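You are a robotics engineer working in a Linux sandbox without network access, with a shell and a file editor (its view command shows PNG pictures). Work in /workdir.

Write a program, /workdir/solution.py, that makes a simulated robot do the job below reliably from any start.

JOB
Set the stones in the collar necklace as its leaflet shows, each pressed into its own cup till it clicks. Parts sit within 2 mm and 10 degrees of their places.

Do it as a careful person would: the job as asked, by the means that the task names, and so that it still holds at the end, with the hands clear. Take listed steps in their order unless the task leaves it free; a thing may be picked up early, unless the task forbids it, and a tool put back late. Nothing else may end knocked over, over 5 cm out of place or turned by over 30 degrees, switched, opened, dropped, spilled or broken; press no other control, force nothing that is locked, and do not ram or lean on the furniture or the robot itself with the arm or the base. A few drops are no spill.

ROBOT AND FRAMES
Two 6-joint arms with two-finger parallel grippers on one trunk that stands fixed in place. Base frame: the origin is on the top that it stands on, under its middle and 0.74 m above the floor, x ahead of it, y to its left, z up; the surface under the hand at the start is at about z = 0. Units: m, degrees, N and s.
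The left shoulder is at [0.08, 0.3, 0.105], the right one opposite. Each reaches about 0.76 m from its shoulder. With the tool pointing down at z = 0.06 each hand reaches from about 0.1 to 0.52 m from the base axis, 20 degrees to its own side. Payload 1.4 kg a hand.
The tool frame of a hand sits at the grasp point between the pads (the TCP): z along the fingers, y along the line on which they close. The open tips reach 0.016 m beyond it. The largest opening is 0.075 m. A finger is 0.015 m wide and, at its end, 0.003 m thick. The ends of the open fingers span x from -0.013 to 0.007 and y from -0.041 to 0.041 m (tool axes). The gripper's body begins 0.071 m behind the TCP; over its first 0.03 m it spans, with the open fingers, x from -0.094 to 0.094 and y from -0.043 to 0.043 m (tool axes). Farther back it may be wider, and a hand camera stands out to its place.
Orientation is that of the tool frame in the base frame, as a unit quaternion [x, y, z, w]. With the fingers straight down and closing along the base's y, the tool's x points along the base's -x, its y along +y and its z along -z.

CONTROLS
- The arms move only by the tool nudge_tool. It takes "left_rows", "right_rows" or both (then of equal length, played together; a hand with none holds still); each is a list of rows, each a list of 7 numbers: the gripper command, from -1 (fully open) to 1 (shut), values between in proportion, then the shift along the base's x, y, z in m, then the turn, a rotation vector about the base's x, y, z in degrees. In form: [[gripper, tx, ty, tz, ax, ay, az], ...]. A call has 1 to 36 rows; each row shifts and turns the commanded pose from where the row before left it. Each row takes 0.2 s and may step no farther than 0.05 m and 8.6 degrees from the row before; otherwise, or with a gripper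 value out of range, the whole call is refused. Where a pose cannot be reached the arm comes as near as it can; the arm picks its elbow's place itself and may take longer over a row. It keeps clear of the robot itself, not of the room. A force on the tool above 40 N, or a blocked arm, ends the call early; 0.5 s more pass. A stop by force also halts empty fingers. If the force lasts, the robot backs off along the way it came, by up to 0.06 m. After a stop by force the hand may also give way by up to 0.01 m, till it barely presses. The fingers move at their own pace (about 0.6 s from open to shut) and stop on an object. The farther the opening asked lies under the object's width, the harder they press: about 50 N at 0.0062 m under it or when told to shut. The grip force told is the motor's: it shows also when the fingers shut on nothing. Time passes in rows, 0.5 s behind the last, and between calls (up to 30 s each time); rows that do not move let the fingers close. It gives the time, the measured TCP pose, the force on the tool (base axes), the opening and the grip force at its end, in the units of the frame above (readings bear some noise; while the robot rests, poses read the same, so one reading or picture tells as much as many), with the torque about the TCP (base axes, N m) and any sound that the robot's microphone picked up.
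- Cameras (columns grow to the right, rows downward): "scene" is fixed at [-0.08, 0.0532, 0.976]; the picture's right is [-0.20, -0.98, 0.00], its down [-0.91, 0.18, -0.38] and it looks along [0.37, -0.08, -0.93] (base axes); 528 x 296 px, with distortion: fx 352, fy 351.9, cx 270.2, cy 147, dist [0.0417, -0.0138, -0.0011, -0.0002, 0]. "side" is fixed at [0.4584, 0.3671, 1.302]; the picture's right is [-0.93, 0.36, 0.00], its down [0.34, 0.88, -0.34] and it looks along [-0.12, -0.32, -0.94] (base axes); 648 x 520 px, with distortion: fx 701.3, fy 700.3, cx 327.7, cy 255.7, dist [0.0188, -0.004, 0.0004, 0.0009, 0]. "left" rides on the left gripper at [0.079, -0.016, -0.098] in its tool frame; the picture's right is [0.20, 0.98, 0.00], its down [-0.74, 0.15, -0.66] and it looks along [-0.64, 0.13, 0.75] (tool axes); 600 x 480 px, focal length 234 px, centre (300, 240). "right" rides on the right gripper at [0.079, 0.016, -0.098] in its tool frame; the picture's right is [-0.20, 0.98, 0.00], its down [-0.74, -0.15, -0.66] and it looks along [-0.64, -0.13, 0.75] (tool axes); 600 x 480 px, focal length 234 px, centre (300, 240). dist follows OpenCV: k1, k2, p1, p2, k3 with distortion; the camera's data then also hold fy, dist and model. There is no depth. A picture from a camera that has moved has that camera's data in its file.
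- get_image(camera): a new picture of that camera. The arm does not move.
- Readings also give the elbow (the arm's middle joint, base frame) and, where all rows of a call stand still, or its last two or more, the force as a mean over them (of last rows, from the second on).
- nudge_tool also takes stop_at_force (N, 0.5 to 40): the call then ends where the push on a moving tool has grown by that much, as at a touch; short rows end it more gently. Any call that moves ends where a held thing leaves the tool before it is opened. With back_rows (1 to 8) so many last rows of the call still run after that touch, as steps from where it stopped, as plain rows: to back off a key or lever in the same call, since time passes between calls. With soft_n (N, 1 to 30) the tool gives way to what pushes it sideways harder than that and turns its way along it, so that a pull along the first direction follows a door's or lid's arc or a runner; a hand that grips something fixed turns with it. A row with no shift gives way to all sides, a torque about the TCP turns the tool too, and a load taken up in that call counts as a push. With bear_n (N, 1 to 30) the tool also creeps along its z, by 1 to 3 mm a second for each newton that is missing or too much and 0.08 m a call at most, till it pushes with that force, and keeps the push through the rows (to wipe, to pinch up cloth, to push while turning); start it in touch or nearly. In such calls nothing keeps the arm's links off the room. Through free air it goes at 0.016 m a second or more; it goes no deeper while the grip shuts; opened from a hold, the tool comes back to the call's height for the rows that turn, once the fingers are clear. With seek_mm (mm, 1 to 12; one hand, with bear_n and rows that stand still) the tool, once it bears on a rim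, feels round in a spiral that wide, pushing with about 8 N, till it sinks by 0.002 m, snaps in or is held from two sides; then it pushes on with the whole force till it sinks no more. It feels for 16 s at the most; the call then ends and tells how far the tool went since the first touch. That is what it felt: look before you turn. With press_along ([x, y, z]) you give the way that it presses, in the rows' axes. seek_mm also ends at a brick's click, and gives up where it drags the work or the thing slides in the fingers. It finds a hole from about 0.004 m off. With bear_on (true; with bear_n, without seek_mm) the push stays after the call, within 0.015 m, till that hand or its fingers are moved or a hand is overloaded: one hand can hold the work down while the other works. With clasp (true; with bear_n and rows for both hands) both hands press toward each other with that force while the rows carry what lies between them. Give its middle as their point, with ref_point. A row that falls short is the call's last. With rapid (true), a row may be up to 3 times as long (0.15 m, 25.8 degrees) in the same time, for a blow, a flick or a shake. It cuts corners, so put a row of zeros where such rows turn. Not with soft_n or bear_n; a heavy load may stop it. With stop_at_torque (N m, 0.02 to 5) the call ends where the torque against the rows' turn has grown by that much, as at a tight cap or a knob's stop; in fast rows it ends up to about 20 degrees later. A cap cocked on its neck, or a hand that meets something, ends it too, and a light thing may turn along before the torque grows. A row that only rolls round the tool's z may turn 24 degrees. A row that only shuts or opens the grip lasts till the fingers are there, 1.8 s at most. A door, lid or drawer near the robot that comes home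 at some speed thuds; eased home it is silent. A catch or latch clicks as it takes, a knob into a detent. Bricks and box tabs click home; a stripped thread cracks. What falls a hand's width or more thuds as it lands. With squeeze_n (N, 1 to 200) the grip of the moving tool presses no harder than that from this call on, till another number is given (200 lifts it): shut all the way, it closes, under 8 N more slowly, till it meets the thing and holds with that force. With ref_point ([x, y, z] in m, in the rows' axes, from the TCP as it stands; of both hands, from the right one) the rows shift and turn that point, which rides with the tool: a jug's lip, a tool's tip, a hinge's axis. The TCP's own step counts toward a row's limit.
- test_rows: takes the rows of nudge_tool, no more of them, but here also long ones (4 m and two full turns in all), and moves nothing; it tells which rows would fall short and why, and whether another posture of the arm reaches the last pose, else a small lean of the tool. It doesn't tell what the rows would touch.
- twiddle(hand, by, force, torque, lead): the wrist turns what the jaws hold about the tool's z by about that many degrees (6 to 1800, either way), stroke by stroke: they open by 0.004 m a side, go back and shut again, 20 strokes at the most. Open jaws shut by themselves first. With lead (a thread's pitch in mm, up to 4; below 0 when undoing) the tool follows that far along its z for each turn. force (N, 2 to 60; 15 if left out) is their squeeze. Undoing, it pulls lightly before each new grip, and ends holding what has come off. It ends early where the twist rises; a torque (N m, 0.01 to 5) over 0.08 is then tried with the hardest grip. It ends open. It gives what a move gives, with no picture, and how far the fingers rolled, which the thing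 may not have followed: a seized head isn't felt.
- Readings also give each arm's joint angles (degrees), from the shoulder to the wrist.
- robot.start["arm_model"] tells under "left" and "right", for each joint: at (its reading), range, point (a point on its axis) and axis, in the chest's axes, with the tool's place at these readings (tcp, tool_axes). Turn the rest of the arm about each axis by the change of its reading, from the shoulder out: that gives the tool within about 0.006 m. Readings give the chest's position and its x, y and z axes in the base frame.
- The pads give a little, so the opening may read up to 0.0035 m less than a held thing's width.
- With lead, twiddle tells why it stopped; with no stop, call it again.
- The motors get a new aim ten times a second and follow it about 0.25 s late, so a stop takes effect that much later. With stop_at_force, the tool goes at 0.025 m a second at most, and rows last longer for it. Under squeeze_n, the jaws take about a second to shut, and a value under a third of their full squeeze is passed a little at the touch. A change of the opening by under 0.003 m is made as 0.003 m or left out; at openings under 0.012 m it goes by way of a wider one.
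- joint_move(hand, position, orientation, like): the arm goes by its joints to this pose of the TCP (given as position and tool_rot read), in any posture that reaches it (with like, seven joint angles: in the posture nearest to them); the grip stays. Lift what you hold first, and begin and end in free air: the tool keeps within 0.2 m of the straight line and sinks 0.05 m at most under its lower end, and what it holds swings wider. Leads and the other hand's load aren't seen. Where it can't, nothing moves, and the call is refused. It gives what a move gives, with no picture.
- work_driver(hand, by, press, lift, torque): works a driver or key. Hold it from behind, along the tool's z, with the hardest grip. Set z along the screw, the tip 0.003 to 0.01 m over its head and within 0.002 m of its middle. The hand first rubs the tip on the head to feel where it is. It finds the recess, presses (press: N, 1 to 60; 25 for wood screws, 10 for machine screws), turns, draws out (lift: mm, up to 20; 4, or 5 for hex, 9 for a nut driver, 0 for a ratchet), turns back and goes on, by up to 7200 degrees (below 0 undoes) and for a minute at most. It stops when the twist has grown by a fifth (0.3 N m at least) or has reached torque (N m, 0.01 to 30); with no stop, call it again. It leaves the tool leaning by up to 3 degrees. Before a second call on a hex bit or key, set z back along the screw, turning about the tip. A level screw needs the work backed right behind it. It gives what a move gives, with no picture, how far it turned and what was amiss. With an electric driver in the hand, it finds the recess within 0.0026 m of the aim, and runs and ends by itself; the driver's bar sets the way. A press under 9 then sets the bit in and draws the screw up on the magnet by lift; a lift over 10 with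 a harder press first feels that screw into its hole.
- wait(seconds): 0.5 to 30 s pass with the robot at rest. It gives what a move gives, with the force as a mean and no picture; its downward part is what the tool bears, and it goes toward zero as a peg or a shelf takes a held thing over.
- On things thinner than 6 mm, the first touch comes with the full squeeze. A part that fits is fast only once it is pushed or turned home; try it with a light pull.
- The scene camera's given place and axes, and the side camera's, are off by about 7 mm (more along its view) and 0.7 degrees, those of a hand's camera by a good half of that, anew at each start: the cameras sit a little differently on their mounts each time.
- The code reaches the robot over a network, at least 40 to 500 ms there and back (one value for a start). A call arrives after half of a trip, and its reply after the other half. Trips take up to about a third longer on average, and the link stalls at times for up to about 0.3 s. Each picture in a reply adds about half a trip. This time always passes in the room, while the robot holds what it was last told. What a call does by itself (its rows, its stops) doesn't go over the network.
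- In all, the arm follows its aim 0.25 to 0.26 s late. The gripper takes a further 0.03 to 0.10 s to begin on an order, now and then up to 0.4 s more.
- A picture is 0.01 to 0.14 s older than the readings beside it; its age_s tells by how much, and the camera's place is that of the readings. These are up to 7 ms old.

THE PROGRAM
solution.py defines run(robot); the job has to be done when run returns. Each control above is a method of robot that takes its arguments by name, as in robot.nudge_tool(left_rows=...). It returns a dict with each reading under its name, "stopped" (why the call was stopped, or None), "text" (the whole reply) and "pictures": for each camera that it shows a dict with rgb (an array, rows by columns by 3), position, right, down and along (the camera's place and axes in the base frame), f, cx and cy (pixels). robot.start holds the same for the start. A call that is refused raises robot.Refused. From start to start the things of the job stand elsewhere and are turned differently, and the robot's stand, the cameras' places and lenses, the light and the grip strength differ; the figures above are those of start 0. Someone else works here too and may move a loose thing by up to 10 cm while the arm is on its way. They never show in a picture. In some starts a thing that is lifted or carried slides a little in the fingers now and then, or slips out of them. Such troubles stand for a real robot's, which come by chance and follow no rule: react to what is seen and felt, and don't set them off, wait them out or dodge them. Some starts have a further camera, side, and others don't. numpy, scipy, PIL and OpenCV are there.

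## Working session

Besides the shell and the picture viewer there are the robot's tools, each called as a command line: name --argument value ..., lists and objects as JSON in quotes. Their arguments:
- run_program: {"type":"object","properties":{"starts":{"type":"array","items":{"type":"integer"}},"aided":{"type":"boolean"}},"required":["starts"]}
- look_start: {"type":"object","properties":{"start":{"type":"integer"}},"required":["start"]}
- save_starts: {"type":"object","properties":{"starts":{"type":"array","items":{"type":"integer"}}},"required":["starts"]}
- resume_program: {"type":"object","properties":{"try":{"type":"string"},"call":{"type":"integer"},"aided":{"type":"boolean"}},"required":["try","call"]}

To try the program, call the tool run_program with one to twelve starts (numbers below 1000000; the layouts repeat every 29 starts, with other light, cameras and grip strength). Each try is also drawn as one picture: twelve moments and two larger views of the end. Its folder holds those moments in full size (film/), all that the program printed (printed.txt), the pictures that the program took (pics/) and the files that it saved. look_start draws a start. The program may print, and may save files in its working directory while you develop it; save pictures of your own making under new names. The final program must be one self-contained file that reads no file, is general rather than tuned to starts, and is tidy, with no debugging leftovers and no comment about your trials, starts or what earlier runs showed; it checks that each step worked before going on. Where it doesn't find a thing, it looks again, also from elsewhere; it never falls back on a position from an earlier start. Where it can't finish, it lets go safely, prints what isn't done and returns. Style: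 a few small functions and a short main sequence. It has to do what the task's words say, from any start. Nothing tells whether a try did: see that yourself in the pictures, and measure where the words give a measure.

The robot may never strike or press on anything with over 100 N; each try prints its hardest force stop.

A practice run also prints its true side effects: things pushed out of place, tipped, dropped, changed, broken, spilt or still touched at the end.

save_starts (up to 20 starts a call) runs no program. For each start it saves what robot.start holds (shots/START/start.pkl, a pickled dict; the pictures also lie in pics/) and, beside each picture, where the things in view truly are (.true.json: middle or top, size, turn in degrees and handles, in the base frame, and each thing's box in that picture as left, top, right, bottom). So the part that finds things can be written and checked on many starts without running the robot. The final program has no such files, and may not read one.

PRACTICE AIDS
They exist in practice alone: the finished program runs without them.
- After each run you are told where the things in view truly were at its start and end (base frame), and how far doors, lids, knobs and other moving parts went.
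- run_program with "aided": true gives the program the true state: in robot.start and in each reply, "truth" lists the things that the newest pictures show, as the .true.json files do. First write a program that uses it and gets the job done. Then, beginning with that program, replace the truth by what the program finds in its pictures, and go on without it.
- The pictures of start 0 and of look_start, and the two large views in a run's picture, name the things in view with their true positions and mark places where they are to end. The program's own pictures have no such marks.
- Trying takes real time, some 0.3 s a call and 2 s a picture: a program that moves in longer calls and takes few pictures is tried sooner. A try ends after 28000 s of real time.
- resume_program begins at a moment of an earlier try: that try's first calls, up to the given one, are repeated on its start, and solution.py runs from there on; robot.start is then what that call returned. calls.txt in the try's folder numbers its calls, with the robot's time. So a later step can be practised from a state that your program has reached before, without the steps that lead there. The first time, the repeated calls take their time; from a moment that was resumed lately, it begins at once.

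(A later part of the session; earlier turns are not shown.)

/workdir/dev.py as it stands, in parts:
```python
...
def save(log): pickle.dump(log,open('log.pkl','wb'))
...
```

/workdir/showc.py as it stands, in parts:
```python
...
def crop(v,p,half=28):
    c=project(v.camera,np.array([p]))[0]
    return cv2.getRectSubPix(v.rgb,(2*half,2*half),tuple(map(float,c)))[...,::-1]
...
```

run_program --starts '[1017,1018,1019,1020,1021,1022,1023,1024]' --aided false

```text
start 1017: the program ran to its end; ended at 1381 s after 634 calls; force stops 0; side effects: none; picture: runs/030_start1017/film.png
truly, at the start (base frame, m): teal round stone middle [0.468, 0.099, 0.018], turned 94.0 degrees; teal round stone middle [0.461, 0.158, 0.018], turned -158.0 degrees; teal round stone middle [0.509, -0.128, 0.008], turned -19.0 degrees; red round stone middle [0.312, 0.285, 0.008], turned 3.0 degrees; red round stone middle [0.473, -0.14, 0.018], turned -38.0 degrees; white round stone middle [0.299, -0.261, 0.018], turned 123.0 degrees; white round stone middle [0.389, -0.155, 0.018], turned 49.0 degrees; purple square stone middle [0.381, 0.123, 0.017], turned -26.0 degrees; purple square stone middle [0.225, 0.184, 0.017], turned -153.0 degrees; green square stone middle [0.182, -0.114, 0.007], turned 37.0 degrees; green square stone middle [0.417, 0.175, 0.017], turned 155.0 degrees; blue oval stone middle [0.175, 0.174, 0.008], turned 66.0 degrees; pink drop stone middle [0.195, -0.064, 0.007], turned 126.0 degrees; teal t-shirt middle [0.356, -0.562, 0.036], its own corners (two of the hem, then the upper outer ends) [[0.36, -0.641, 0.005], [0.352, -0.569, 0.005], [0.454, -0.513, 0.005], [0.279, -0.617, 0.005]], the middle of its top edge [0.379, -0.478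, 0.009], 20% lying open; white basket middle [0.365, -0.565, 0.043], turned 0.0 degrees; short brown ring cone middle [0.675, 0.295, 0.028], turned -90.0 degrees
truly, at the end (base frame, m): teal round stone middle [0.345, -0.02, 0.021], turned -147.0 degrees; teal round stone middle [0.368, 0.036, 0.021], turned 37.0 degrees; teal round stone middle [0.369, -0.076, 0.021], turned 24.0 degrees; red round stone middle [0.351, -0.051, 0.021], turned 46.0 degrees; red round stone middle [0.351, 0.01, 0.021], turned -10.0 degrees; white round stone middle [0.395, -0.093, 0.021], turned 166.0 degrees; white round stone middle [0.394, 0.053, 0.021], turned -129.0 degrees; purple square stone middle [0.313, 0.017, 0.02], turned 90.0 degrees; purple square stone middle [0.313, -0.058, 0.02], turned 0.0 degrees; green square stone middle [0.333, -0.091, 0.02], turned 180.0 degrees; green square stone middle [0.332, 0.05, 0.02], turned 0.0 degrees; blue oval stone middle [0.308, -0.021, 0.021], turned 89.0 degrees; pink drop stone middle [0.266, -0.021, 0.021], turned -89.0 degrees; teal t-shirt middle [0.356, -0.562, 0.036], its own corners (two of the hem, then the upper outer ends) [[0.36, -0.641, 0.005], [0.352, -0.569, 0.005], [0.454, -0.513, 0.005], [0.279, -0.617, 0.005]], the middle of its top edge [0.379, -0.478, 0.009], 20% lying open; white basket middle [0.365, -0.565, 0.043], turned 0.0 degrees

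start 1018: the program ran to its end; ended at 1402 s after 675 calls; force stops 0; side effects: none; picture: runs/030_start1018/film.png
truly, at the start (base frame, m): teal round stone middle [0.46, 0.169, 0.008], turned 151.0 degrees; teal round stone middle [0.463, 0.251, 0.008], turned -1.0 degrees; teal round stone middle [0.461, -0.031, 0.008], turned -75.0 degrees; red round stone middle [0.323, 0.329, 0.008], turned -18.0 degrees; red round stone middle [0.349, -0.131, 0.018], turned 14.0 degrees; white round stone middle [0.231, -0.14, 0.018], turned -15.0 degrees; white round stone middle [0.3, -0.178, 0.018], turned -153.0 degrees; purple square stone middle [0.339, 0.254, 0.017], turned 110.0 degrees; purple square stone middle [0.175, 0.185, 0.017], turned -89.0 degrees; green square stone middle [0.159, 0.051, 0.007], turned 120.0 degrees; green square stone middle [0.404, 0.205, 0.017], turned 93.0 degrees; blue oval stone middle [0.162, 0.232, 0.014], turned 109.0 degrees; pink drop stone middle [0.15, -0.131, 0.008], turned 93.0 degrees; teal t-shirt middle [0.306, -0.512, 0.036], its own corners (two of the hem, then the upper outer ends) [[0.31, -0.591, 0.005], [0.302, -0.519, 0.005], [0.404, -0.463, 0.005], [0.229, -0.567, 0.005]], the middle of its top edge [0.329, -0.428, 0.009], 20% lying open; short white ring cone middle [0.625, -0.345, 0.028], turned -90.0 degrees; white basket middle [0.315, -0.515, 0.043], turned 0.0 degrees
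truly, at the end (base frame, m): teal round stone middle [0.319, 0.086, 0.021], turned 123.0 degrees; teal round stone middle [0.319, -0.026, 0.021], turned -53.0 degrees; teal round stone middle [0.295, 0.03, 0.021], turned -134.0 degrees; red round stone middle [0.302, 0.0, 0.021], turned -96.0 degrees; red round stone middle [0.301, 0.06, 0.021], turned -120.0 degrees; white round stone middle [0.345, 0.103, 0.021], turned -122.0 degrees; white round stone middle [0.346, -0.043, 0.021], turned 136.0 degrees; purple square stone middle [0.264, -0.008, 0.02], turned 90.0 degrees; purple square stone middle [0.263, 0.068, 0.02], turned 90.0 degrees; green square stone middle [0.283, 0.1, 0.02], turned 90.0 degrees; green square stone middle [0.284, -0.04, 0.02], turned 91.0 degrees; blue oval stone middle [0.258, 0.03, 0.021], turned -91.0 degrees; pink drop stone middle [0.217, 0.03, 0.021], turned -89.0 degrees; teal t-shirt middle [0.306, -0.512, 0.036], its own corners (two of the hem, then the upper outer ends) [[0.31, -0.591, 0.005], [0.302, -0.519, 0.005], [0.404, -0.463, 0.005], [0.229, -0.567, 0.005]], the middle of its top edge [0.329, -0.428, 0.009], 20% lying open; white basket middle [0.315, -0.515, 0.043], turned 0.0 degrees

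start 1019: the program ran to its end; ended at 1268 s after 647 calls; force stops 0; side effects: none; picture: runs/030_start1019/film.png
truly, at the start (base frame, m): teal round stone middle [0.423, 0.091, 0.018], turned -3.0 degrees; teal round stone middle [0.43, 0.148, 0.018], turned -120.0 degrees; teal round stone middle [0.381, -0.21, 0.018], turned -116.0 degrees; red round stone middle [0.273, 0.162, 0.018], turned 17.0 degrees; red round stone middle [0.472, -0.288, 0.008], turned 159.0 degrees; white round stone middle [0.264, -0.383, 0.008], turned -160.0 degrees; white round stone middle [0.352, -0.276, 0.018], turned 165.0 degrees; purple square stone middle [0.437, -0.229, 0.017], turned 146.0 degrees; purple square stone middle [0.163, 0.219, 0.007], turned 41.0 degrees; green square stone middle [0.275, -0.359, 0.007], turned 40.0 degrees; green square stone middle [0.337, 0.145, 0.017], turned -103.0 degrees; blue oval stone middle [0.12, 0.123, 0.008], turned -88.0 degrees; pink drop stone middle [0.157, -0.14, 0.007], turned 92.0 degrees; short brown ring cone middle [0.625, 0.245, 0.028], turned -90.0 degrees; short beige ring cone middle [0.625, 0.355, 0.028], turned -90.0 degrees; black project board middle [0.31, -0.07, 0.01], turned -90.0 degrees
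truly, at the end (base frame, m): teal round stone middle [0.318, -0.013, 0.021], turned -19.0 degrees; teal round stone middle [0.318, -0.126, 0.021], turned -142.0 degrees; teal round stone middle [0.294, -0.069, 0.021], turned -4.0 degrees; red round stone middle [0.3, -0.039, 0.021], turned -5.0 degrees; red round stone middle [0.3, -0.1, 0.021], turned 86.0 degrees; white round stone middle [0.344, -0.142, 0.021], turned -15.0 degrees; white round stone middle [0.344, 0.003, 0.021], turned 47.0 degrees; purple square stone middle [0.262, -0.032, 0.02], turned 0.0 degrees; purple square stone middle [0.262, -0.107, 0.02], turned 89.0 degrees; green square stone middle [0.282, -0.14, 0.02], turned 180.0 degrees; green square stone middle [0.282, 0.001, 0.02], turned 0.0 degrees; blue oval stone middle [0.257, -0.069, 0.021], turned -90.0 degrees; pink drop stone middle [0.216, -0.069, 0.021], turned -89.0 degrees; teal t-shirt middle [0.306, -0.612, 0.036], its own corners (two of the hem, then the upper outer ends) [[0.31, -0.691, 0.005], [0.302, -0.619, 0.005], [0.404, -0.563, 0.005], [0.229, -0.667, 0.005]], the middle of its top edge [0.329, -0.528, 0.009], 20% lying open; white basket middle [0.315, -0.615, 0.043], turned 0.0 degrees; collar necklace middle [0.315, -0.07, 0.013], turned -90.0 degrees

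start 1020: the program ran to its end; ended at 1107 s after 573 calls; force stops 0; side effects: none; picture: runs/030_start1020/film.png
truly, at the start (base frame, m): teal round stone middle [0.431, 0.145, 0.018], turned 22.0 degrees; teal round stone middle [0.509, 0.196, 0.008], turned 42.0 degrees; teal round stone middle [0.521, -0.181, 0.008], turned -2.0 degrees; red round stone middle [0.335, 0.207, 0.018], turned 158.0 degrees; red round stone middle [0.366, -0.223, 0.018], turned -89.0 degrees; white round stone middle [0.195, -0.075, 0.008], turned 79.0 degrees; white round stone middle [0.412, -0.187, 0.018], turned 70.0 degrees; purple square stone middle [0.454, -0.17, 0.017], turned 1.0 degrees; purple square stone middle [0.275, 0.28, 0.007], turned 141.0 degrees; green square stone middle [0.222, -0.212, 0.017], turned 125.0 degrees; green square stone middle [0.486, 0.145, 0.017], turned 108.0 degrees; blue oval stone middle [0.181, 0.138, 0.008], turned -69.0 degrees; pink drop stone middle [0.289, -0.205, 0.018], turned 17.0 degrees; teal t-shirt middle [0.356, -0.562, 0.036], its own corners (two of the hem, then the upper outer ends) [[0.36, -0.641, 0.005], [0.352, -0.569, 0.005], [0.454, -0.513, 0.005], [0.279, -0.617, 0.005]], the middle of its top edge [0.379, -0.478, 0.009], 20% lying open; white basket middle [0.365, -0.565, 0.043], turned 0.0 degrees; short brown ring cone middle [0.675, 0.295, 0.028], turned -90.0 degrees
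truly, at the end (base frame, m): teal round stone middle [0.346, -0.019, 0.021], turned -7.0 degrees; teal round stone middle [0.37, 0.037, 0.021], turned 15.0 degrees; teal round stone middle [0.37, -0.075, 0.021], turned -92.0 degrees; red round stone middle [0.352, 0.011, 0.021], turned 153.0 degrees; red round stone middle [0.353, -0.05, 0.021], turned -76.0 degrees; white round stone middle [0.396, 0.054, 0.021], turned 121.0 degrees; white round stone middle [0.397, -0.092, 0.021], turned 100.0 degrees; purple square stone middle [0.315, 0.018, 0.02], turned 0.0 degrees; purple square stone middle [0.315, -0.057, 0.02], turned -90.0 degrees; green square stone middle [0.335, -0.09, 0.02], turned -89.0 degrees; green square stone middle [0.334, 0.051, 0.02], turned 90.0 degrees; blue oval stone middle [0.309, -0.019, 0.021], turned 89.0 degrees; pink drop stone middle [0.268, -0.02, 0.021], turned -89.0 degrees; teal t-shirt middle [0.356, -0.562, 0.036], its own corners (two of the hem, then the upper outer ends) [[0.36, -0.641, 0.005], [0.352, -0.569, 0.005], [0.454, -0.513, 0.005], [0.279, -0.617, 0.005]], the middle of its top edge [0.379, -0.478, 0.009], 20% lying open; white basket middle [0.365, -0.565, 0.043], turned 0.0 degrees

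start 1021: the program ran to its end; ended at 1661 s after 756 calls; force stops 0; side effects: none; picture: runs/030_start1021/film.png
truly, at the start (base frame, m): teal round stone middle [0.405, 0.222, 0.018], turned 90.0 degrees; teal round stone middle [0.463, 0.233, 0.008], turned 89.0 degrees; teal round stone middle [0.303, -0.09, 0.018], turned 117.0 degrees; red round stone middle [0.294, 0.286, 0.018], turned 106.0 degrees; red round stone middle [0.362, -0.178, 0.018], turned 2.0 degrees; white round stone middle [0.141, -0.174, 0.008], turned -47.0 degrees; white round stone middle [0.418, -0.15, 0.018], turned -116.0 degrees; purple square stone middle [0.43, 0.186, 0.017], turned -100.0 degrees; purple square stone middle [0.112, 0.188, 0.007], turned -92.0 degrees; green square stone middle [0.148, -0.054, 0.007], turned 175.0 degrees; green square stone middle [0.368, 0.224, 0.017], turned -127.0 degrees; blue oval stone middle [0.223, 0.321, 0.008], turned -20.0 degrees; pink drop stone middle [0.213, -0.111, 0.018], turned 138.0 degrees; teal t-shirt middle [0.306, -0.512, 0.036], its own corners (two of the hem, then the upper outer ends) [[0.31, -0.591, 0.005], [0.302, -0.519, 0.005], [0.404, -0.463, 0.005], [0.229, -0.567, 0.005]], the middle of its top edge [0.329, -0.428, 0.009], 20% lying open; white basket middle [0.315, -0.515, 0.043], turned 0.0 degrees; short white ring cone middle [0.625, -0.345, 0.028], turned -90.0 degrees
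truly, at the end (base frame, m): teal round stone middle [0.319, 0.087, 0.021], turned 37.0 degrees; teal round stone middle [0.319, -0.026, 0.021], turned -92.0 degrees; teal round stone middle [0.295, 0.031, 0.021], turned -21.0 degrees; red round stone middle [0.301, 0.061, 0.021], turned 70.0 degrees; red round stone middle [0.301, 0.0, 0.021], turned -163.0 degrees; white round stone middle [0.345, -0.042, 0.021], turned -105.0 degrees; white round stone middle [0.345, 0.103, 0.021], turned 138.0 degrees; purple square stone middle [0.263, -0.007, 0.02], turned 90.0 degrees; purple square stone middle [0.263, 0.068, 0.02], turned 1.0 degrees; green square stone middle [0.283, -0.04, 0.02], turned -180.0 degrees; green square stone middle [0.283, 0.101, 0.02], turned -180.0 degrees; blue oval stone middle [0.258, 0.03, 0.021], turned -90.0 degrees; pink drop stone middle [0.217, 0.03, 0.021], turned -89.0 degrees; teal t-shirt middle [0.306, -0.512, 0.036], its own corners (two of the hem, then the upper outer ends) [[0.31, -0.591, 0.005], [0.302, -0.519, 0.005], [0.404, -0.463, 0.005], [0.229, -0.567, 0.005]], the middle of its top edge [0.329, -0.428, 0.009], 20% lying open; white basket middle [0.315, -0.515, 0.043], turned 0.0 degrees

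start 1022: the program ran to its end; ended at 1203 s after 613 calls; force stops 0; side effects: none; picture: runs/030_start1022/film.png
truly, at the start (base frame, m): teal round stone middle [0.423, 0.227, 0.018], turned 21.0 degrees; teal round stone middle [0.376, 0.213, 0.018], turned 48.0 degrees; teal round stone middle [0.357, -0.097, 0.018], turned -80.0 degrees; red round stone middle [0.387, 0.28, 0.018], turned -80.0 degrees; red round stone middle [0.29, -0.104, 0.018], turned -82.0 degrees; white round stone middle [0.172, -0.121, 0.018], turned -73.0 degrees; white round stone middle [0.421, -0.122, 0.018], turned 156.0 degrees; purple square stone middle [0.335, 0.189, 0.017], turned -93.0 degrees; purple square stone middle [0.145, 0.196, 0.007], turned 116.0 degrees; green square stone middle [0.113, -0.097, 0.007], turned 98.0 degrees; green square stone middle [0.404, 0.173, 0.017], turned -107.0 degrees; blue oval stone middle [0.149, 0.292, 0.008], turned -64.0 degrees; pink drop stone middle [0.324, -0.249, 0.008], turned -45.0 degrees; teal t-shirt middle [0.306, -0.512, 0.036], its own corners (two of the hem, then the upper outer ends) [[0.31, -0.591, 0.005], [0.302, -0.519, 0.005], [0.404, -0.463, 0.005], [0.229, -0.567, 0.005]], the middle of its top edge [0.329, -0.428, 0.009], 20% lying open; short white ring cone middle [0.625, -0.345, 0.028], turned -90.0 degrees; short brown ring cone middle [0.625, 0.345, 0.028], turned -90.0 degrees
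truly, at the end (base frame, m): teal round stone middle [0.32, -0.027, 0.021], turned -173.0 degrees; teal round stone middle [0.318, 0.085, 0.021], turned 149.0 degrees; teal round stone middle [0.295, 0.029, 0.021], turned -71.0 degrees; red round stone middle [0.302, -0.001, 0.021], turned -149.0 degrees; red round stone middle [0.301, 0.06, 0.021], turned 115.0 degrees; white round stone middle [0.346, -0.043, 0.021], turned -162.0 degrees; white round stone middle [0.344, 0.103, 0.021], turned -169.0 degrees; purple square stone middle [0.263, 0.066, 0.02], turned 90.0 degrees; purple square stone middle [0.264, -0.009, 0.02], turned -179.0 degrees; green square stone middle [0.284, -0.041, 0.02], turned 0.0 degrees; green square stone middle [0.283, 0.099, 0.02], turned -89.0 degrees; blue oval stone middle [0.258, 0.029, 0.021], turned -89.0 degrees; pink drop stone middle [0.217, 0.028, 0.021], turned -88.0 degrees; teal t-shirt middle [0.306, -0.512, 0.036], its own corners (two of the hem, then the upper outer ends) [[0.31, -0.591, 0.005], [0.302, -0.519, 0.005], [0.404, -0.463, 0.005], [0.229, -0.567, 0.005]], the middle of its top edge [0.329, -0.428, 0.009], 20% lying open; white basket middle [0.315, -0.515, 0.043], turned 0.0 degrees

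start 1023: the program ran to its end; ended at 1065 s after 551 calls; force stops 0; side effects: none; picture: runs/030_start1023/film.png
truly, at the start (base frame, m): teal round stone middle [0.42, 0.169, 0.018], turned -8.0 degrees; teal round stone middle [0.482, 0.164, 0.018], turned 168.0 degrees; teal round stone middle [0.364, -0.194, 0.018], turned 168.0 degrees; red round stone middle [0.314, 0.26, 0.008], turned -56.0 degrees; red round stone middle [0.4, -0.199, 0.018], turned 63.0 degrees; white round stone middle [0.367, -0.246, 0.018], turned 68.0 degrees; white round stone middle [0.396, -0.142, 0.018], turned -65.0 degrees; purple square stone middle [0.385, 0.139, 0.017], turned -93.0 degrees; purple square stone middle [0.17, 0.178, 0.007], turned -142.0 degrees; green square stone middle [0.311, -0.19, 0.017], turned -122.0 degrees; green square stone middle [0.343, 0.143, 0.017], turned -11.0 degrees; blue oval stone middle [0.173, 0.132, 0.008], turned -89.0 degrees; pink drop stone middle [0.203, -0.227, 0.008], turned -58.0 degrees; teal t-shirt middle [0.356, -0.562, 0.036], its own corners (two of the hem, then the upper outer ends) [[0.36, -0.641, 0.005], [0.352, -0.569, 0.005], [0.454, -0.513, 0.005], [0.279, -0.617, 0.005]], the middle of its top edge [0.379, -0.478, 0.009], 20% lying open; white basket middle [0.365, -0.565, 0.043], turned 0.0 degrees; short brown ring cone middle [0.675, 0.295, 0.028], turned -90.0 degrees
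truly, at the end (base frame, m): teal round stone middle [0.368, 0.035, 0.021], turned 163.0 degrees; teal round stone middle [0.37, -0.077, 0.021], turned 142.0 degrees; teal round stone middle [0.345, -0.021, 0.021], turned 35.0 degrees; red round stone middle [0.352, -0.052, 0.021], turned 156.0 degrees; red round stone middle [0.351, 0.009, 0.021], turned -71.0 degrees; white round stone middle [0.396, -0.093, 0.021], turned 105.0 degrees; white round stone middle [0.394, 0.052, 0.021], turned -62.0 degrees; purple square stone middle [0.313, 0.016, 0.02], turned 90.0 degrees; purple square stone middle [0.314, -0.059, 0.02], turned 1.0 degrees; green square stone middle [0.334, -0.092, 0.02], turned -89.0 degrees; green square stone middle [0.332, 0.049, 0.02], turned 1.0 degrees; blue oval stone middle [0.308, -0.022, 0.021], turned -89.0 degrees; pink drop stone middle [0.267, -0.022, 0.021], turned -89.0 degrees; teal t-shirt middle [0.356, -0.562, 0.036], its own corners (two of the hem, then the upper outer ends) [[0.36, -0.641, 0.005], [0.352, -0.569, 0.005], [0.454, -0.513, 0.005], [0.279, -0.617, 0.005]], the middle of its top edge [0.379, -0.478, 0.009], 20% lying open; white basket middle [0.365, -0.565, 0.043], turned 0.0 degrees

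start 1024: the program ran to its end; ended at 1438 s after 693 calls; force stops 0; side effects: none; picture: runs/030_start1024/film.png
truly, at the start (base frame, m): teal round stone middle [0.512, 0.049, 0.008], turned 0.0 degrees; teal round stone middle [0.522, 0.122, 0.008], turned -13.0 degrees; teal round stone middle [0.433, 0.063, 0.018], turned -166.0 degrees; red round stone middle [0.223, 0.079, 0.018], turned 109.0 degrees; red round stone middle [0.454, -0.253, 0.018], turned -155.0 degrees; white round stone middle [0.345, -0.377, 0.008], turned -153.0 degrees; white round stone middle [0.492, -0.284, 0.018], turned 140.0 degrees; purple square stone middle [0.389, -0.25, 0.017], turned -156.0 degrees; purple square stone middle [0.233, 0.152, 0.017], turned 165.0 degrees; green square stone middle [0.193, -0.207, 0.007], turned -8.0 degrees; green square stone middle [0.472, 0.078, 0.017], turned 101.0 degrees; blue oval stone middle [0.199, 0.196, 0.008], turned -72.0 degrees; pink drop stone middle [0.232, -0.256, 0.018], turned 33.0 degrees; black project board middle [0.36, -0.07, 0.01], turned -90.0 degrees; collar necklace middle [0.365, -0.07, 0.013], turned -90.0 degrees; short brown ring cone middle [0.675, 0.245, 0.028], turned -90.0 degrees
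truly, at the end (base frame, m): teal round stone middle [0.368, -0.015, 0.021], turned -174.0 degrees; teal round stone middle [0.37, -0.127, 0.021], turned -74.0 degrees; teal round stone middle [0.345, -0.071, 0.021], turned -44.0 degrees; red round stone middle [0.351, -0.041, 0.021], turned -47.0 degrees; red round stone middle [0.352, -0.102, 0.021], turned -57.0 degrees; white round stone middle [0.396, -0.144, 0.021], turned 106.0 degrees; white round stone middle [0.394, 0.002, 0.021], turned 7.0 degrees; purple square stone middle [0.314, -0.11, 0.02], turned -89.0 degrees; purple square stone middle [0.313, -0.034, 0.02], turned 0.0 degrees; green square stone middle [0.334, -0.142, 0.02], turned -89.0 degrees; green square stone middle [0.332, -0.001, 0.02], turned 91.0 degrees; blue oval stone middle [0.308, -0.072, 0.021], turned -89.0 degrees; pink drop stone middle [0.267, -0.073, 0.021], turned -88.0 degrees; teal t-shirt middle [0.356, -0.612, 0.036], its own corners (two of the hem, then the upper outer ends) [[0.36, -0.691, 0.005], [0.352, -0.619, 0.005], [0.454, -0.563, 0.005], [0.279, -0.667, 0.005]], the middle of its top edge [0.379, -0.528, 0.009], 20% lying open; white basket middle [0.365, -0.615, 0.043], turned 0.0 degrees; collar necklace middle [0.366, -0.071, 0.013], turned -89.0 degrees
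```

View /workdir/runs/030_start1021/film.png

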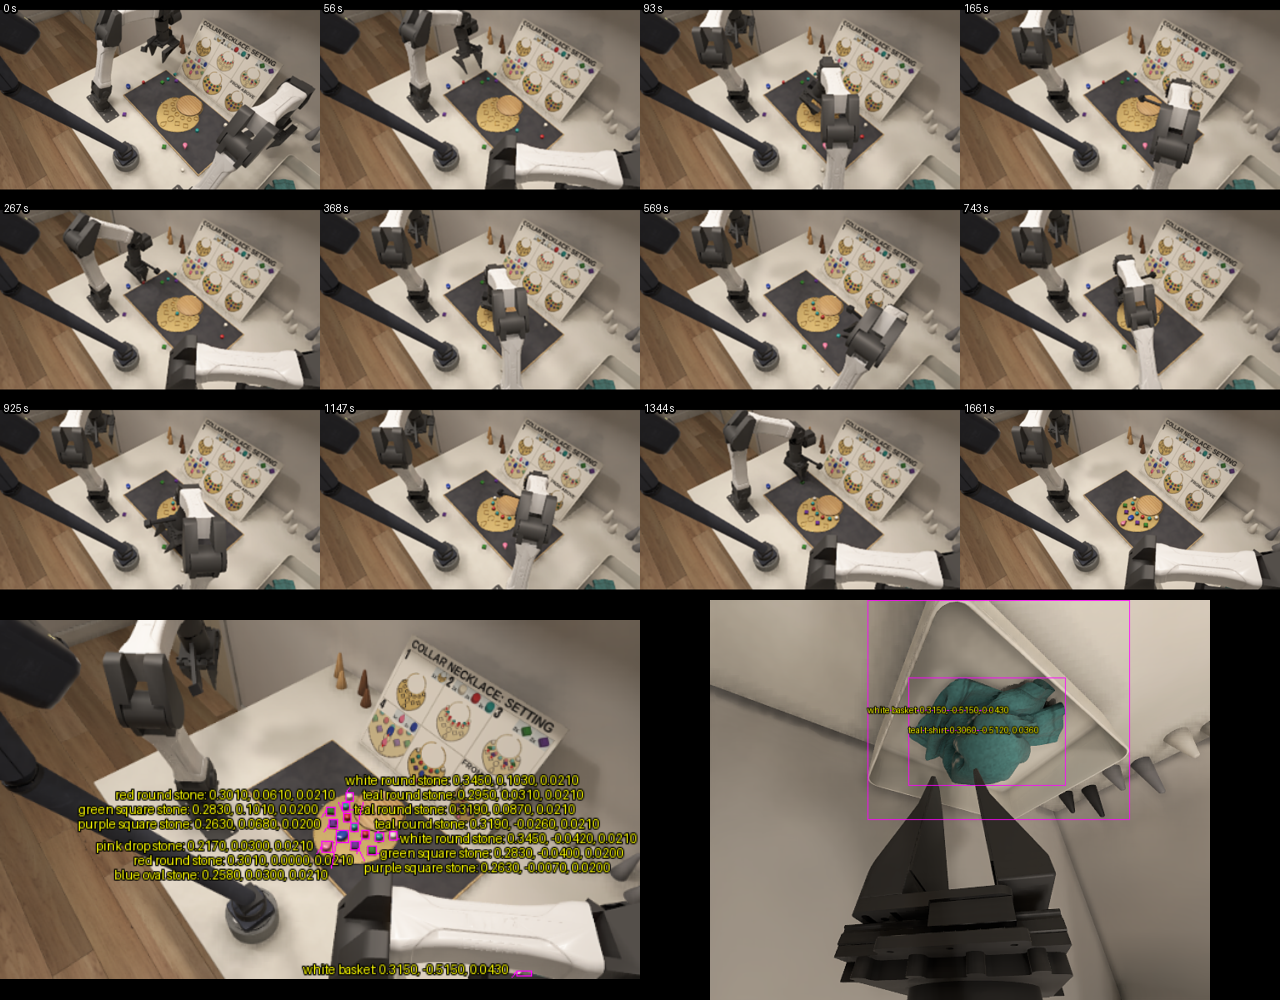

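```bash
cd /workdir; for d in runs/030_*; do echo $d $(wc -c < $d/printed.txt); done; ls runs/030_start1021/film
```

```text
runs/030_start1017 0
runs/030_start1018 0
runs/030_start1019 0
runs/030_start1020 0
runs/030_start1021 0
runs/030_start1022 0
runs/030_start1023 0
runs/030_start1024 0
00_0s.png
01_56s.png
02_93s.png
03_165s.png
04_267s.png
05_368s.png
06_569s.png
07_743s.png
08_925s.png
09_1147s.png
10_1344s.png
11_1661s.png
```

```bash
cd /workdir && python - <<'E'
from PIL import Image
import glob
a=Image.open('runs/030_start1021/film/11_1661s.png').convert('RGB'); print(a.size)
w,h=a.size
c=a.crop((int(w*.42),int(h*.02),int(w*.92),int(h*.8))); c=c.resize((c.width*3,c.height*3),Image.LANCZOS); c.save('tmp/a.png'); print(c.size)
E
```

```text
(640, 400)
(960, 936)
```

View /workdir/tmp/a.png

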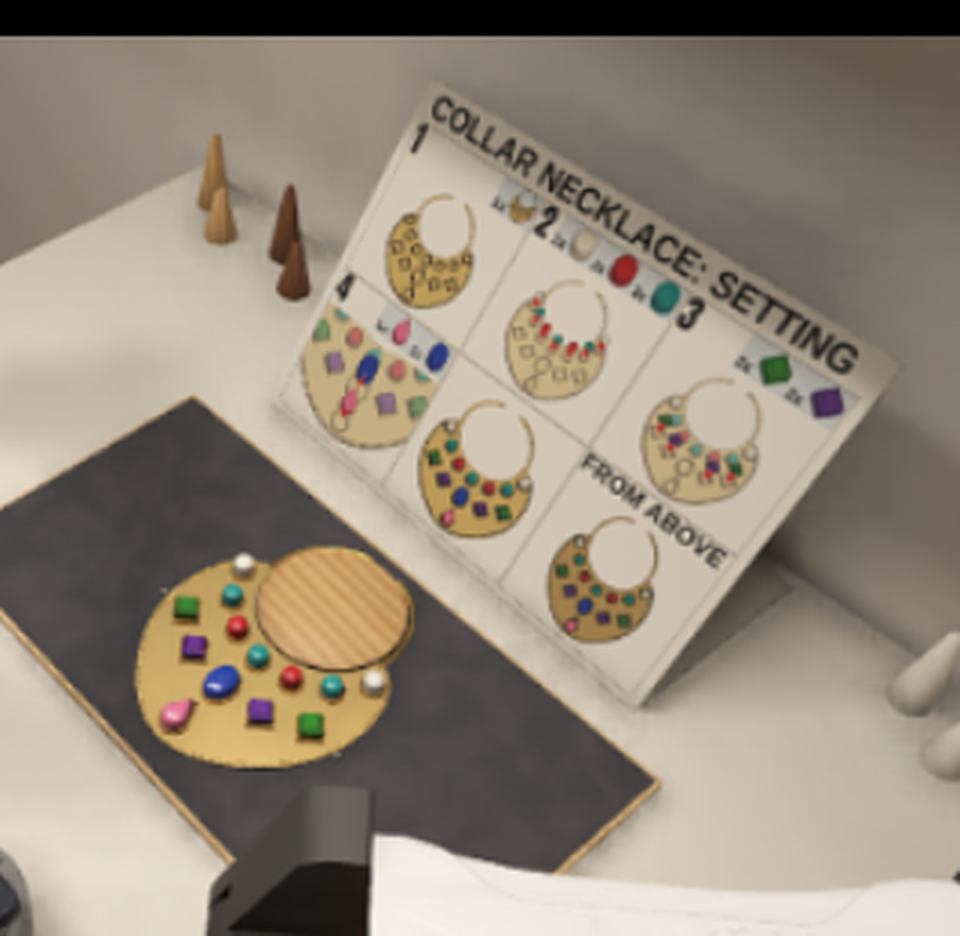

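run_program --starts '[1025,1026,1027,1028,1029,1030,1031,1032]' --aided false

```text
start 1025: the program ran to its end; ended at 1138 s after 572 calls; force stops 0; side effects: none; picture: runs/031_start1025/film.png
truly, at the start (base frame, m): teal round stone middle [0.49, 0.245, 0.018], turned 24.0 degrees; teal round stone middle [0.511, 0.148, 0.008], turned 22.0 degrees; teal round stone middle [0.397, -0.125, 0.018], turned 10.0 degrees; red round stone middle [0.34, 0.302, 0.008], turned -32.0 degrees; red round stone middle [0.399, -0.185, 0.018], turned 45.0 degrees; white round stone middle [0.192, -0.067, 0.008], turned -135.0 degrees; white round stone middle [0.482, -0.097, 0.018], turned 141.0 degrees; purple square stone middle [0.396, 0.181, 0.017], turned -76.0 degrees; purple square stone middle [0.181, 0.264, 0.007], turned 177.0 degrees; green square stone middle [0.197, 0.013, 0.007], turned -70.0 degrees; green square stone middle [0.354, 0.247, 0.017], turned 76.0 degrees; blue oval stone middle [0.214, 0.206, 0.015], turned 75.0 degrees; pink drop stone middle [0.367, -0.263, 0.008], turned -46.0 degrees; teal t-shirt middle [0.356, -0.512, 0.036], its own corners (two of the hem, then the upper outer ends) [[0.36, -0.591, 0.005], [0.352, -0.519, 0.005], [0.454, -0.463, 0.005], [0.279, -0.567, 0.005]], the middle of its top edge [0.379, -0.428, 0.009], 20% lying open; white basket middle [0.365, -0.515, 0.043], turned 0.0 degrees; black project board middle [0.36, 0.03, 0.01], turned -90.0 degrees
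truly, at the end (base frame, m): teal round stone middle [0.367, -0.025, 0.021], turned 152.0 degrees; teal round stone middle [0.367, 0.087, 0.021], turned 173.0 degrees; teal round stone middle [0.343, 0.031, 0.021], turned -138.0 degrees; red round stone middle [0.35, 0.061, 0.021], turned -73.0 degrees; red round stone middle [0.349, 0.0, 0.021], turned 75.0 degrees; white round stone middle [0.393, -0.042, 0.021], turned 81.0 degrees; white round stone middle [0.394, 0.103, 0.021], turned 156.0 degrees; purple square stone middle [0.312, 0.069, 0.02], turned 90.0 degrees; purple square stone middle [0.311, -0.007, 0.02], turned 180.0 degrees; green square stone middle [0.331, -0.039, 0.02], turned -90.0 degrees; green square stone middle [0.332, 0.101, 0.02], turned 90.0 degrees; blue oval stone middle [0.306, 0.031, 0.021], turned -90.0 degrees; pink drop stone middle [0.265, 0.031, 0.021], turned -90.0 degrees; teal t-shirt middle [0.356, -0.512, 0.036], its own corners (two of the hem, then the upper outer ends) [[0.36, -0.591, 0.005], [0.352, -0.519, 0.005], [0.454, -0.463, 0.005], [0.279, -0.567, 0.005]], the middle of its top edge [0.379, -0.428, 0.009], 20% lying open; white basket middle [0.365, -0.515, 0.043], turned 0.0 degrees

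start 1026: the program ran to its end; ended at 1588 s after 726 calls; force stops 0; side effects: none; picture: runs/031_start1026/film.png
truly, at the start (base frame, m): teal round stone middle [0.345, 0.111, 0.018], turned -171.0 degrees; teal round stone middle [0.476, 0.12, 0.018], turned -52.0 degrees; teal round stone middle [0.434, -0.223, 0.018], turned -158.0 degrees; red round stone middle [0.338, 0.22, 0.018], turned -119.0 degrees; red round stone middle [0.478, -0.201, 0.018], turned 115.0 degrees; white round stone middle [0.288, -0.183, 0.018], turned 77.0 degrees; white round stone middle [0.406, -0.147, 0.018], turned 111.0 degrees; purple square stone middle [0.395, 0.15, 0.017], turned -102.0 degrees; purple square stone middle [0.203, 0.233, 0.007], turned -65.0 degrees; green square stone middle [0.196, -0.081, 0.007], turned -123.0 degrees; green square stone middle [0.491, 0.186, 0.017], turned 0.0 degrees; blue oval stone middle [0.192, 0.104, 0.008], turned 43.0 degrees; pink drop stone middle [0.189, -0.162, 0.008], turned 163.0 degrees; teal t-shirt middle [0.356, -0.562, 0.036], its own corners (two of the hem, then the upper outer ends) [[0.36, -0.641, 0.005], [0.352, -0.569, 0.005], [0.454, -0.513, 0.005], [0.279, -0.617, 0.005]], the middle of its top edge [0.379, -0.478, 0.009], 20% lying open; white basket middle [0.365, -0.565, 0.043], turned 0.0 degrees; short brown ring cone middle [0.675, 0.295, 0.028], turned -90.0 degrees
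truly, at the end (base frame, m): teal round stone middle [0.346, -0.021, 0.021], turned -172.0 degrees; teal round stone middle [0.369, 0.035, 0.021], turned -85.0 degrees; teal round stone middle [0.371, -0.077, 0.021], turned -147.0 degrees; red round stone middle [0.352, 0.009, 0.021], turned -12.0 degrees; red round stone middle [0.353, -0.052, 0.021], turned -69.0 degrees; white round stone middle [0.397, -0.093, 0.021], turned -102.0 degrees; white round stone middle [0.395, 0.052, 0.021], turned 149.0 degrees; purple square stone middle [0.314, 0.016, 0.02], turned 1.0 degrees; purple square stone middle [0.315, -0.06, 0.02], turned 1.0 degrees; green square stone middle [0.333, 0.049, 0.02], turned -180.0 degrees; green square stone middle [0.335, -0.092, 0.02], turned 1.0 degrees; blue oval stone middle [0.309, -0.022, 0.021], turned 93.0 degrees; pink drop stone middle [0.268, -0.022, 0.021], turned -91.0 degrees; teal t-shirt middle [0.356, -0.562, 0.036], its own corners (two of the hem, then the upper outer ends) [[0.36, -0.641, 0.005], [0.352, -0.569, 0.005], [0.454, -0.513, 0.005], [0.279, -0.617, 0.005]], the middle of its top edge [0.379, -0.478, 0.009], 20% lying open; white basket middle [0.365, -0.565, 0.043], turned 0.0 degrees

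start 1027: the program ran to its end; ended at 1358 s after 603 calls; force stops 0; side effects: none; picture: runs/031_start1027/film.png
truly, at the start (base frame, m): teal round stone middle [0.336, 0.241, 0.018], turned 15.0 degrees; teal round stone middle [0.486, 0.167, 0.018], turned 126.0 degrees; teal round stone middle [0.474, -0.128, 0.018], turned 53.0 degrees; red round stone middle [0.294, 0.195, 0.018], turned 16.0 degrees; red round stone middle [0.404, -0.127, 0.018], turned -46.0 degrees; white round stone middle [0.357, -0.277, 0.008], turned 70.0 degrees; white round stone middle [0.488, -0.163, 0.018], turned -15.0 degrees; purple square stone middle [0.496, 0.23, 0.017], turned 0.0 degrees; purple square stone middle [0.225, 0.193, 0.017], turned 11.0 degrees; green square stone middle [0.3, -0.14, 0.017], turned 70.0 degrees; green square stone middle [0.413, 0.241, 0.017], turned -76.0 degrees; blue oval stone middle [0.165, 0.236, 0.008], turned -31.0 degrees; pink drop stone middle [0.203, -0.056, 0.008], turned -50.0 degrees; teal t-shirt middle [0.356, -0.512, 0.036], its own corners (two of the hem, then the upper outer ends) [[0.36, -0.591, 0.005], [0.352, -0.519, 0.005], [0.454, -0.463, 0.005], [0.279, -0.567, 0.005]], the middle of its top edge [0.379, -0.428, 0.009], 20% lying open; white basket middle [0.365, -0.515, 0.043], turned 0.0 degrees; black project board middle [0.36, 0.03, 0.01], turned -90.0 degrees
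truly, at the end (base frame, m): teal round stone middle [0.369, 0.086, 0.021], turned 180.0 degrees; teal round stone middle [0.345, 0.03, 0.021], turned 115.0 degrees; teal round stone middle [0.369, -0.026, 0.021], turned 70.0 degrees; red round stone middle [0.351, 0.061, 0.021], turned -154.0 degrees; red round stone middle [0.351, 0.0, 0.021], turned -50.0 degrees; white round stone middle [0.395, -0.043, 0.021], turned 108.0 degrees; white round stone middle [0.395, 0.103, 0.021], turned 6.0 degrees; purple square stone middle [0.314, -0.008, 0.02], turned -90.0 degrees; purple square stone middle [0.313, 0.068, 0.02], turned -90.0 degrees; green square stone middle [0.333, -0.04, 0.02], turned 0.0 degrees; green square stone middle [0.333, 0.1, 0.02], turned 180.0 degrees; blue oval stone middle [0.308, 0.03, 0.021], turned 90.0 degrees; pink drop stone middle [0.267, 0.03, 0.021], turned -91.0 degrees; teal t-shirt middle [0.356, -0.512, 0.036], its own corners (two of the hem, then the upper outer ends) [[0.36, -0.591, 0.005], [0.352, -0.519, 0.005], [0.454, -0.463, 0.005], [0.279, -0.567, 0.005]], the middle of its top edge [0.379, -0.428, 0.009], 20% lying open; white basket middle [0.365, -0.515, 0.043], turned 0.0 degrees

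start 1028: the program ran to its end; ended at 1500 s after 710 calls; force stops 0; side effects: none; picture: runs/031_start1028/film.png
truly, at the start (base frame, m): teal round stone middle [0.526, 0.109, 0.008], turned -75.0 degrees; teal round stone middle [0.392, 0.105, 0.018], turned 80.0 degrees; teal round stone middle [0.349, -0.151, 0.018], turned 9.0 degrees; red round stone middle [0.299, 0.176, 0.018], turned 178.0 degrees; red round stone middle [0.41, -0.176, 0.018], turned -87.0 degrees; white round stone middle [0.248, -0.144, 0.018], turned 133.0 degrees; white round stone middle [0.404, -0.225, 0.018], turned 88.0 degrees; purple square stone middle [0.461, 0.14, 0.017], turned 174.0 degrees; purple square stone middle [0.241, 0.159, 0.017], turned 73.0 degrees; green square stone middle [0.182, -0.219, 0.007], turned 100.0 degrees; green square stone middle [0.494, 0.203, 0.017], turned -174.0 degrees; blue oval stone middle [0.186, 0.132, 0.008], turned -71.0 degrees; pink drop stone middle [0.183, -0.141, 0.008], turned -4.0 degrees; teal t-shirt middle [0.356, -0.562, 0.036], its own corners (two of the hem, then the upper outer ends) [[0.36, -0.641, 0.005], [0.352, -0.569, 0.005], [0.454, -0.513, 0.005], [0.279, -0.617, 0.005]], the middle of its top edge [0.379, -0.478, 0.009], 20% lying open; white basket middle [0.365, -0.565, 0.043], turned 0.0 degrees; short brown ring cone middle [0.675, 0.295, 0.028], turned -90.0 degrees
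truly, at the end (base frame, m): teal round stone middle [0.368, -0.077, 0.021], turned 52.0 degrees; teal round stone middle [0.367, 0.035, 0.021], turned 79.0 degrees; teal round stone middle [0.344, -0.021, 0.021], turned 145.0 degrees; red round stone middle [0.35, 0.009, 0.021], turned -45.0 degrees; red round stone middle [0.35, -0.052, 0.021], turned -93.0 degrees; white round stone middle [0.393, 0.052, 0.021], turned -152.0 degrees; white round stone middle [0.394, -0.094, 0.021], turned 111.0 degrees; purple square stone middle [0.312, -0.059, 0.02], turned 180.0 degrees; purple square stone middle [0.312, 0.016, 0.02], turned 179.0 degrees; green square stone middle [0.332, -0.091, 0.02], turned -90.0 degrees; green square stone middle [0.331, 0.049, 0.02], turned -180.0 degrees; blue oval stone middle [0.307, -0.021, 0.021], turned -88.0 degrees; pink drop stone middle [0.265, -0.022, 0.021], turned -90.0 degrees; teal t-shirt middle [0.356, -0.562, 0.036], its own corners (two of the hem, then the upper outer ends) [[0.36, -0.641, 0.005], [0.352, -0.569, 0.005], [0.454, -0.513, 0.005], [0.279, -0.617, 0.005]], the middle of its top edge [0.379, -0.478, 0.009], 20% lying open; white basket middle [0.365, -0.565, 0.043], turned 0.0 degrees

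start 1029: the program ran to its end; ended at 1370 s after 699 calls; force stops 0; side effects: none; picture: runs/031_start1029/film.png
truly, at the start (base frame, m): teal round stone middle [0.442, 0.149, 0.018], turned -142.0 degrees; teal round stone middle [0.483, -0.144, 0.018], turned -138.0 degrees; teal round stone middle [0.375, -0.141, 0.018], turned -32.0 degrees; red round stone middle [0.31, 0.283, 0.008], turned 0.0 degrees; red round stone middle [0.523, -0.189, 0.008], turned -135.0 degrees; white round stone middle [0.269, -0.247, 0.018], turned -139.0 degrees; white round stone middle [0.455, -0.198, 0.018], turned 47.0 degrees; purple square stone middle [0.508, 0.165, 0.013], turned 9.0 degrees; purple square stone middle [0.263, 0.27, 0.007], turned -175.0 degrees; green square stone middle [0.184, -0.189, 0.007], turned -145.0 degrees; green square stone middle [0.346, 0.203, 0.017], turned 167.0 degrees; blue oval stone middle [0.187, 0.229, 0.008], turned 74.0 degrees; pink drop stone middle [0.306, -0.288, 0.014], turned -3.0 degrees; teal t-shirt middle [0.356, -0.562, 0.036], its own corners (two of the hem, then the upper outer ends) [[0.36, -0.641, 0.005], [0.352, -0.569, 0.005], [0.454, -0.513, 0.005], [0.279, -0.617, 0.005]], the middle of its top edge [0.379, -0.478, 0.009], 20% lying open; white basket middle [0.365, -0.565, 0.043], turned 0.0 degrees; short brown ring cone middle [0.675, 0.295, 0.028], turned -90.0 degrees
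truly, at the end (base frame, m): teal round stone middle [0.368, 0.037, 0.021], turned -157.0 degrees; teal round stone middle [0.369, -0.076, 0.021], turned -115.0 degrees; teal round stone middle [0.345, -0.02, 0.021], turned -16.0 degrees; red round stone middle [0.351, -0.05, 0.021], turned 69.0 degrees; red round stone middle [0.351, 0.011, 0.021], turned -129.0 degrees; white round stone middle [0.395, -0.092, 0.021], turned 135.0 degrees; white round stone middle [0.394, 0.053, 0.021], turned 62.0 degrees; purple square stone middle [0.313, 0.018, 0.02], turned 0.0 degrees; purple square stone middle [0.313, -0.058, 0.02], turned -180.0 degrees; green square stone middle [0.333, -0.09, 0.02], turned -180.0 degrees; green square stone middle [0.332, 0.05, 0.02], turned 0.0 degrees; blue oval stone middle [0.308, -0.02, 0.021], turned 89.0 degrees; pink drop stone middle [0.266, -0.02, 0.021], turned -91.0 degrees; teal t-shirt middle [0.356, -0.562, 0.036], its own corners (two of the hem, then the upper outer ends) [[0.36, -0.641, 0.005], [0.352, -0.569, 0.005], [0.454, -0.513, 0.005], [0.279, -0.617, 0.005]], the middle of its top edge [0.379, -0.478, 0.009], 20% lying open; white basket middle [0.365, -0.565, 0.043], turned 0.0 degrees

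start 1030: the program ran to its end; ended at 1723 s after 889 calls; force stops 0; side effects: none; picture: runs/031_start1030/film.png
truly, at the start (base frame, m): teal round stone middle [0.512, 0.152, 0.008], turned -91.0 degrees; teal round stone middle [0.402, 0.244, 0.018], turned 157.0 degrees; teal round stone middle [0.524, -0.154, 0.008], turned 172.0 degrees; red round stone middle [0.308, 0.257, 0.018], turned -78.0 degrees; red round stone middle [0.449, -0.125, 0.018], turned -1.0 degrees; white round stone middle [0.208, -0.058, 0.008], turned -90.0 degrees; white round stone middle [0.487, -0.102, 0.018], turned 173.0 degrees; purple square stone middle [0.364, 0.201, 0.017], turned -74.0 degrees; purple square stone middle [0.245, 0.239, 0.017], turned -31.0 degrees; green square stone middle [0.29, -0.102, 0.017], turned 28.0 degrees; green square stone middle [0.38, 0.151, 0.017], turned 91.0 degrees; blue oval stone middle [0.229, 0.182, 0.018], turned -180.0 degrees; pink drop stone middle [0.204, 0.047, 0.008], turned 140.0 degrees; teal t-shirt middle [0.356, -0.512, 0.036], its own corners (two of the hem, then the upper outer ends) [[0.36, -0.591, 0.005], [0.352, -0.519, 0.005], [0.454, -0.463, 0.005], [0.279, -0.567, 0.005]], the middle of its top edge [0.379, -0.428, 0.009], 20% lying open; white basket middle [0.365, -0.515, 0.043], turned 0.0 degrees; black project board middle [0.36, 0.03, 0.01], turned -90.0 degrees
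truly, at the end (base frame, m): teal round stone middle [0.346, 0.029, 0.021], turned -4.0 degrees; teal round stone middle [0.369, 0.085, 0.021], turned -52.0 degrees; teal round stone middle [0.371, -0.027, 0.021], turned -114.0 degrees; red round stone middle [0.352, 0.059, 0.021], turned 11.0 degrees; red round stone middle [0.353, -0.002, 0.021], turned -153.0 degrees; white round stone middle [0.395, 0.102, 0.021], turned 151.0 degrees; white round stone middle [0.398, -0.043, 0.021], turned -151.0 degrees; purple square stone middle [0.314, 0.066, 0.02], turned -179.0 degrees; purple square stone middle [0.315, -0.01, 0.02], turned 1.0 degrees; green square stone middle [0.336, -0.042, 0.02], turned -89.0 degrees; green square stone middle [0.333, 0.099, 0.02], turned 91.0 degrees; blue oval stone middle [0.309, 0.028, 0.021], turned 90.0 degrees; pink drop stone middle [0.268, 0.027, 0.021], turned -90.0 degrees; teal t-shirt middle [0.356, -0.512, 0.036], its own corners (two of the hem, then the upper outer ends) [[0.36, -0.591, 0.005], [0.352, -0.519, 0.005], [0.454, -0.463, 0.005], [0.279, -0.567, 0.005]], the middle of its top edge [0.379, -0.428, 0.009], 20% lying open; white basket middle [0.365, -0.515, 0.043], turned 0.0 degrees

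start 1031: the program ran to its end; ended at 1104 s after 583 calls; force stops 0; side effects: none; picture: runs/031_start1031/film.png
truly, at the start (base frame, m): teal round stone middle [0.43, 0.296, 0.018], turned -10.0 degrees; teal round stone middle [0.388, 0.287, 0.018], turned -99.0 degrees; teal round stone middle [0.314, -0.064, 0.018], turned -93.0 degrees; red round stone middle [0.275, 0.289, 0.018], turned 98.0 degrees; red round stone middle [0.37, -0.121, 0.018], turned -64.0 degrees; white round stone middle [0.313, -0.161, 0.018], turned -87.0 degrees; white round stone middle [0.42, -0.107, 0.018], turned -54.0 degrees; purple square stone middle [0.433, 0.24, 0.017], turned -47.0 degrees; purple square stone middle [0.127, 0.233, 0.007], turned -65.0 degrees; green square stone middle [0.242, -0.236, 0.007], turned -158.0 degrees; green square stone middle [0.31, 0.209, 0.017], turned 128.0 degrees; blue oval stone middle [0.161, 0.291, 0.013], turned -46.0 degrees; pink drop stone middle [0.114, -0.106, 0.008], turned -166.0 degrees; teal t-shirt middle [0.306, -0.462, 0.036], its own corners (two of the hem, then the upper outer ends) [[0.31, -0.541, 0.005], [0.302, -0.469, 0.005], [0.404, -0.413, 0.005], [0.229, -0.517, 0.005]], the middle of its top edge [0.329, -0.378, 0.009], 20% lying open; white basket middle [0.315, -0.465, 0.043], turned 0.0 degrees; short white ring cone middle [0.625, -0.295, 0.028], turned -90.0 degrees
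truly, at the end (base frame, m): teal round stone middle [0.321, 0.024, 0.021], turned 120.0 degrees; teal round stone middle [0.319, 0.136, 0.021], turned 72.0 degrees; teal round stone middle [0.296, 0.079, 0.021], turned 102.0 degrees; red round stone middle [0.301, 0.11, 0.021], turned 62.0 degrees; red round stone middle [0.303, 0.049, 0.021], turned -26.0 degrees; white round stone middle [0.347, 0.007, 0.021], turned 78.0 degrees; white round stone middle [0.345, 0.153, 0.021], turned -144.0 degrees; purple square stone middle [0.265, 0.041, 0.02], turned -179.0 degrees; purple square stone middle [0.263, 0.116, 0.02], turned 1.0 degrees; green square stone middle [0.285, 0.009, 0.02], turned -179.0 degrees; green square stone middle [0.283, 0.149, 0.02], turned 1.0 degrees; blue oval stone middle [0.259, 0.078, 0.021], turned -90.0 degrees; pink drop stone middle [0.218, 0.078, 0.021], turned -90.0 degrees; teal t-shirt middle [0.306, -0.462, 0.036], its own corners (two of the hem, then the upper outer ends) [[0.31, -0.541, 0.005], [0.302, -0.469, 0.005], [0.404, -0.413, 0.005], [0.229, -0.517, 0.005]], the middle of its top edge [0.329, -0.378, 0.009], 20% lying open; white basket middle [0.315, -0.465, 0.043], turned 0.0 degrees; collar necklace middle [0.316, 0.08, 0.013], turned -89.0 degrees

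start 1032: the program ran to its end; ended at 1480 s after 691 calls; force stops 0; side effects: none; picture: runs/031_start1032/film.png
truly, at the start (base frame, m): teal round stone middle [0.4, 0.051, 0.018], turned -88.0 degrees; teal round stone middle [0.436, 0.12, 0.018], turned -37.0 degrees; teal round stone middle [0.399, -0.222, 0.018], turned 148.0 degrees; red round stone middle [0.362, 0.224, 0.008], turned -117.0 degrees; red round stone middle [0.37, -0.28, 0.018], turned 149.0 degrees; white round stone middle [0.206, -0.292, 0.008], turned 131.0 degrees; white round stone middle [0.48, -0.245, 0.018], turned -136.0 degrees; purple square stone middle [0.479, 0.06, 0.017], turned 19.0 degrees; purple square stone middle [0.184, 0.114, 0.009], turned -160.0 degrees; green square stone middle [0.182, -0.218, 0.007], turned 112.0 degrees; green square stone middle [0.488, 0.125, 0.017], turned 85.0 degrees; blue oval stone middle [0.246, 0.234, 0.008], turned -46.0 degrees; pink drop stone middle [0.36, -0.34, 0.013], turned -171.0 degrees; black project board middle [0.36, -0.07, 0.01], turned -90.0 degrees; collar necklace middle [0.365, -0.07, 0.013], turned -90.0 degrees; short brown ring cone middle [0.675, 0.245, 0.028], turned -90.0 degrees
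truly, at the end (base frame, m): teal round stone middle [0.346, -0.07, 0.021], turned 99.0 degrees; teal round stone middle [0.37, -0.013, 0.021], turned 100.0 degrees; teal round stone middle [0.37, -0.126, 0.021], turned 120.0 degrees; red round stone middle [0.352, -0.1, 0.021], turned -57.0 degrees; red round stone middle [0.353, -0.039, 0.021], turned -166.0 degrees; white round stone middle [0.396, -0.142, 0.021], turned -88.0 degrees; white round stone middle [0.397, 0.003, 0.021], turned -77.0 degrees; purple square stone middle [0.315, -0.032, 0.02], turned 0.0 degrees; purple square stone middle [0.315, -0.107, 0.02], turned 180.0 degrees; green square stone middle [0.334, -0.14, 0.02], turned 90.0 degrees; green square stone middle [0.335, 0.001, 0.02], turned -90.0 degrees; blue oval stone middle [0.309, -0.069, 0.021], turned -88.0 degrees; pink drop stone middle [0.268, -0.069, 0.021], turned -91.0 degrees; teal t-shirt middle [0.356, -0.612, 0.036], its own corners (two of the hem, then the upper outer ends) [[0.36, -0.691, 0.005], [0.352, -0.619, 0.005], [0.454, -0.563, 0.005], [0.279, -0.667, 0.005]], the middle of its top edge [0.379, -0.528, 0.009], 20% lying open; white basket middle [0.365, -0.615, 0.043], turned 0.0 degrees; collar necklace middle [0.367, -0.07, 0.013], turned -90.0 degrees
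```

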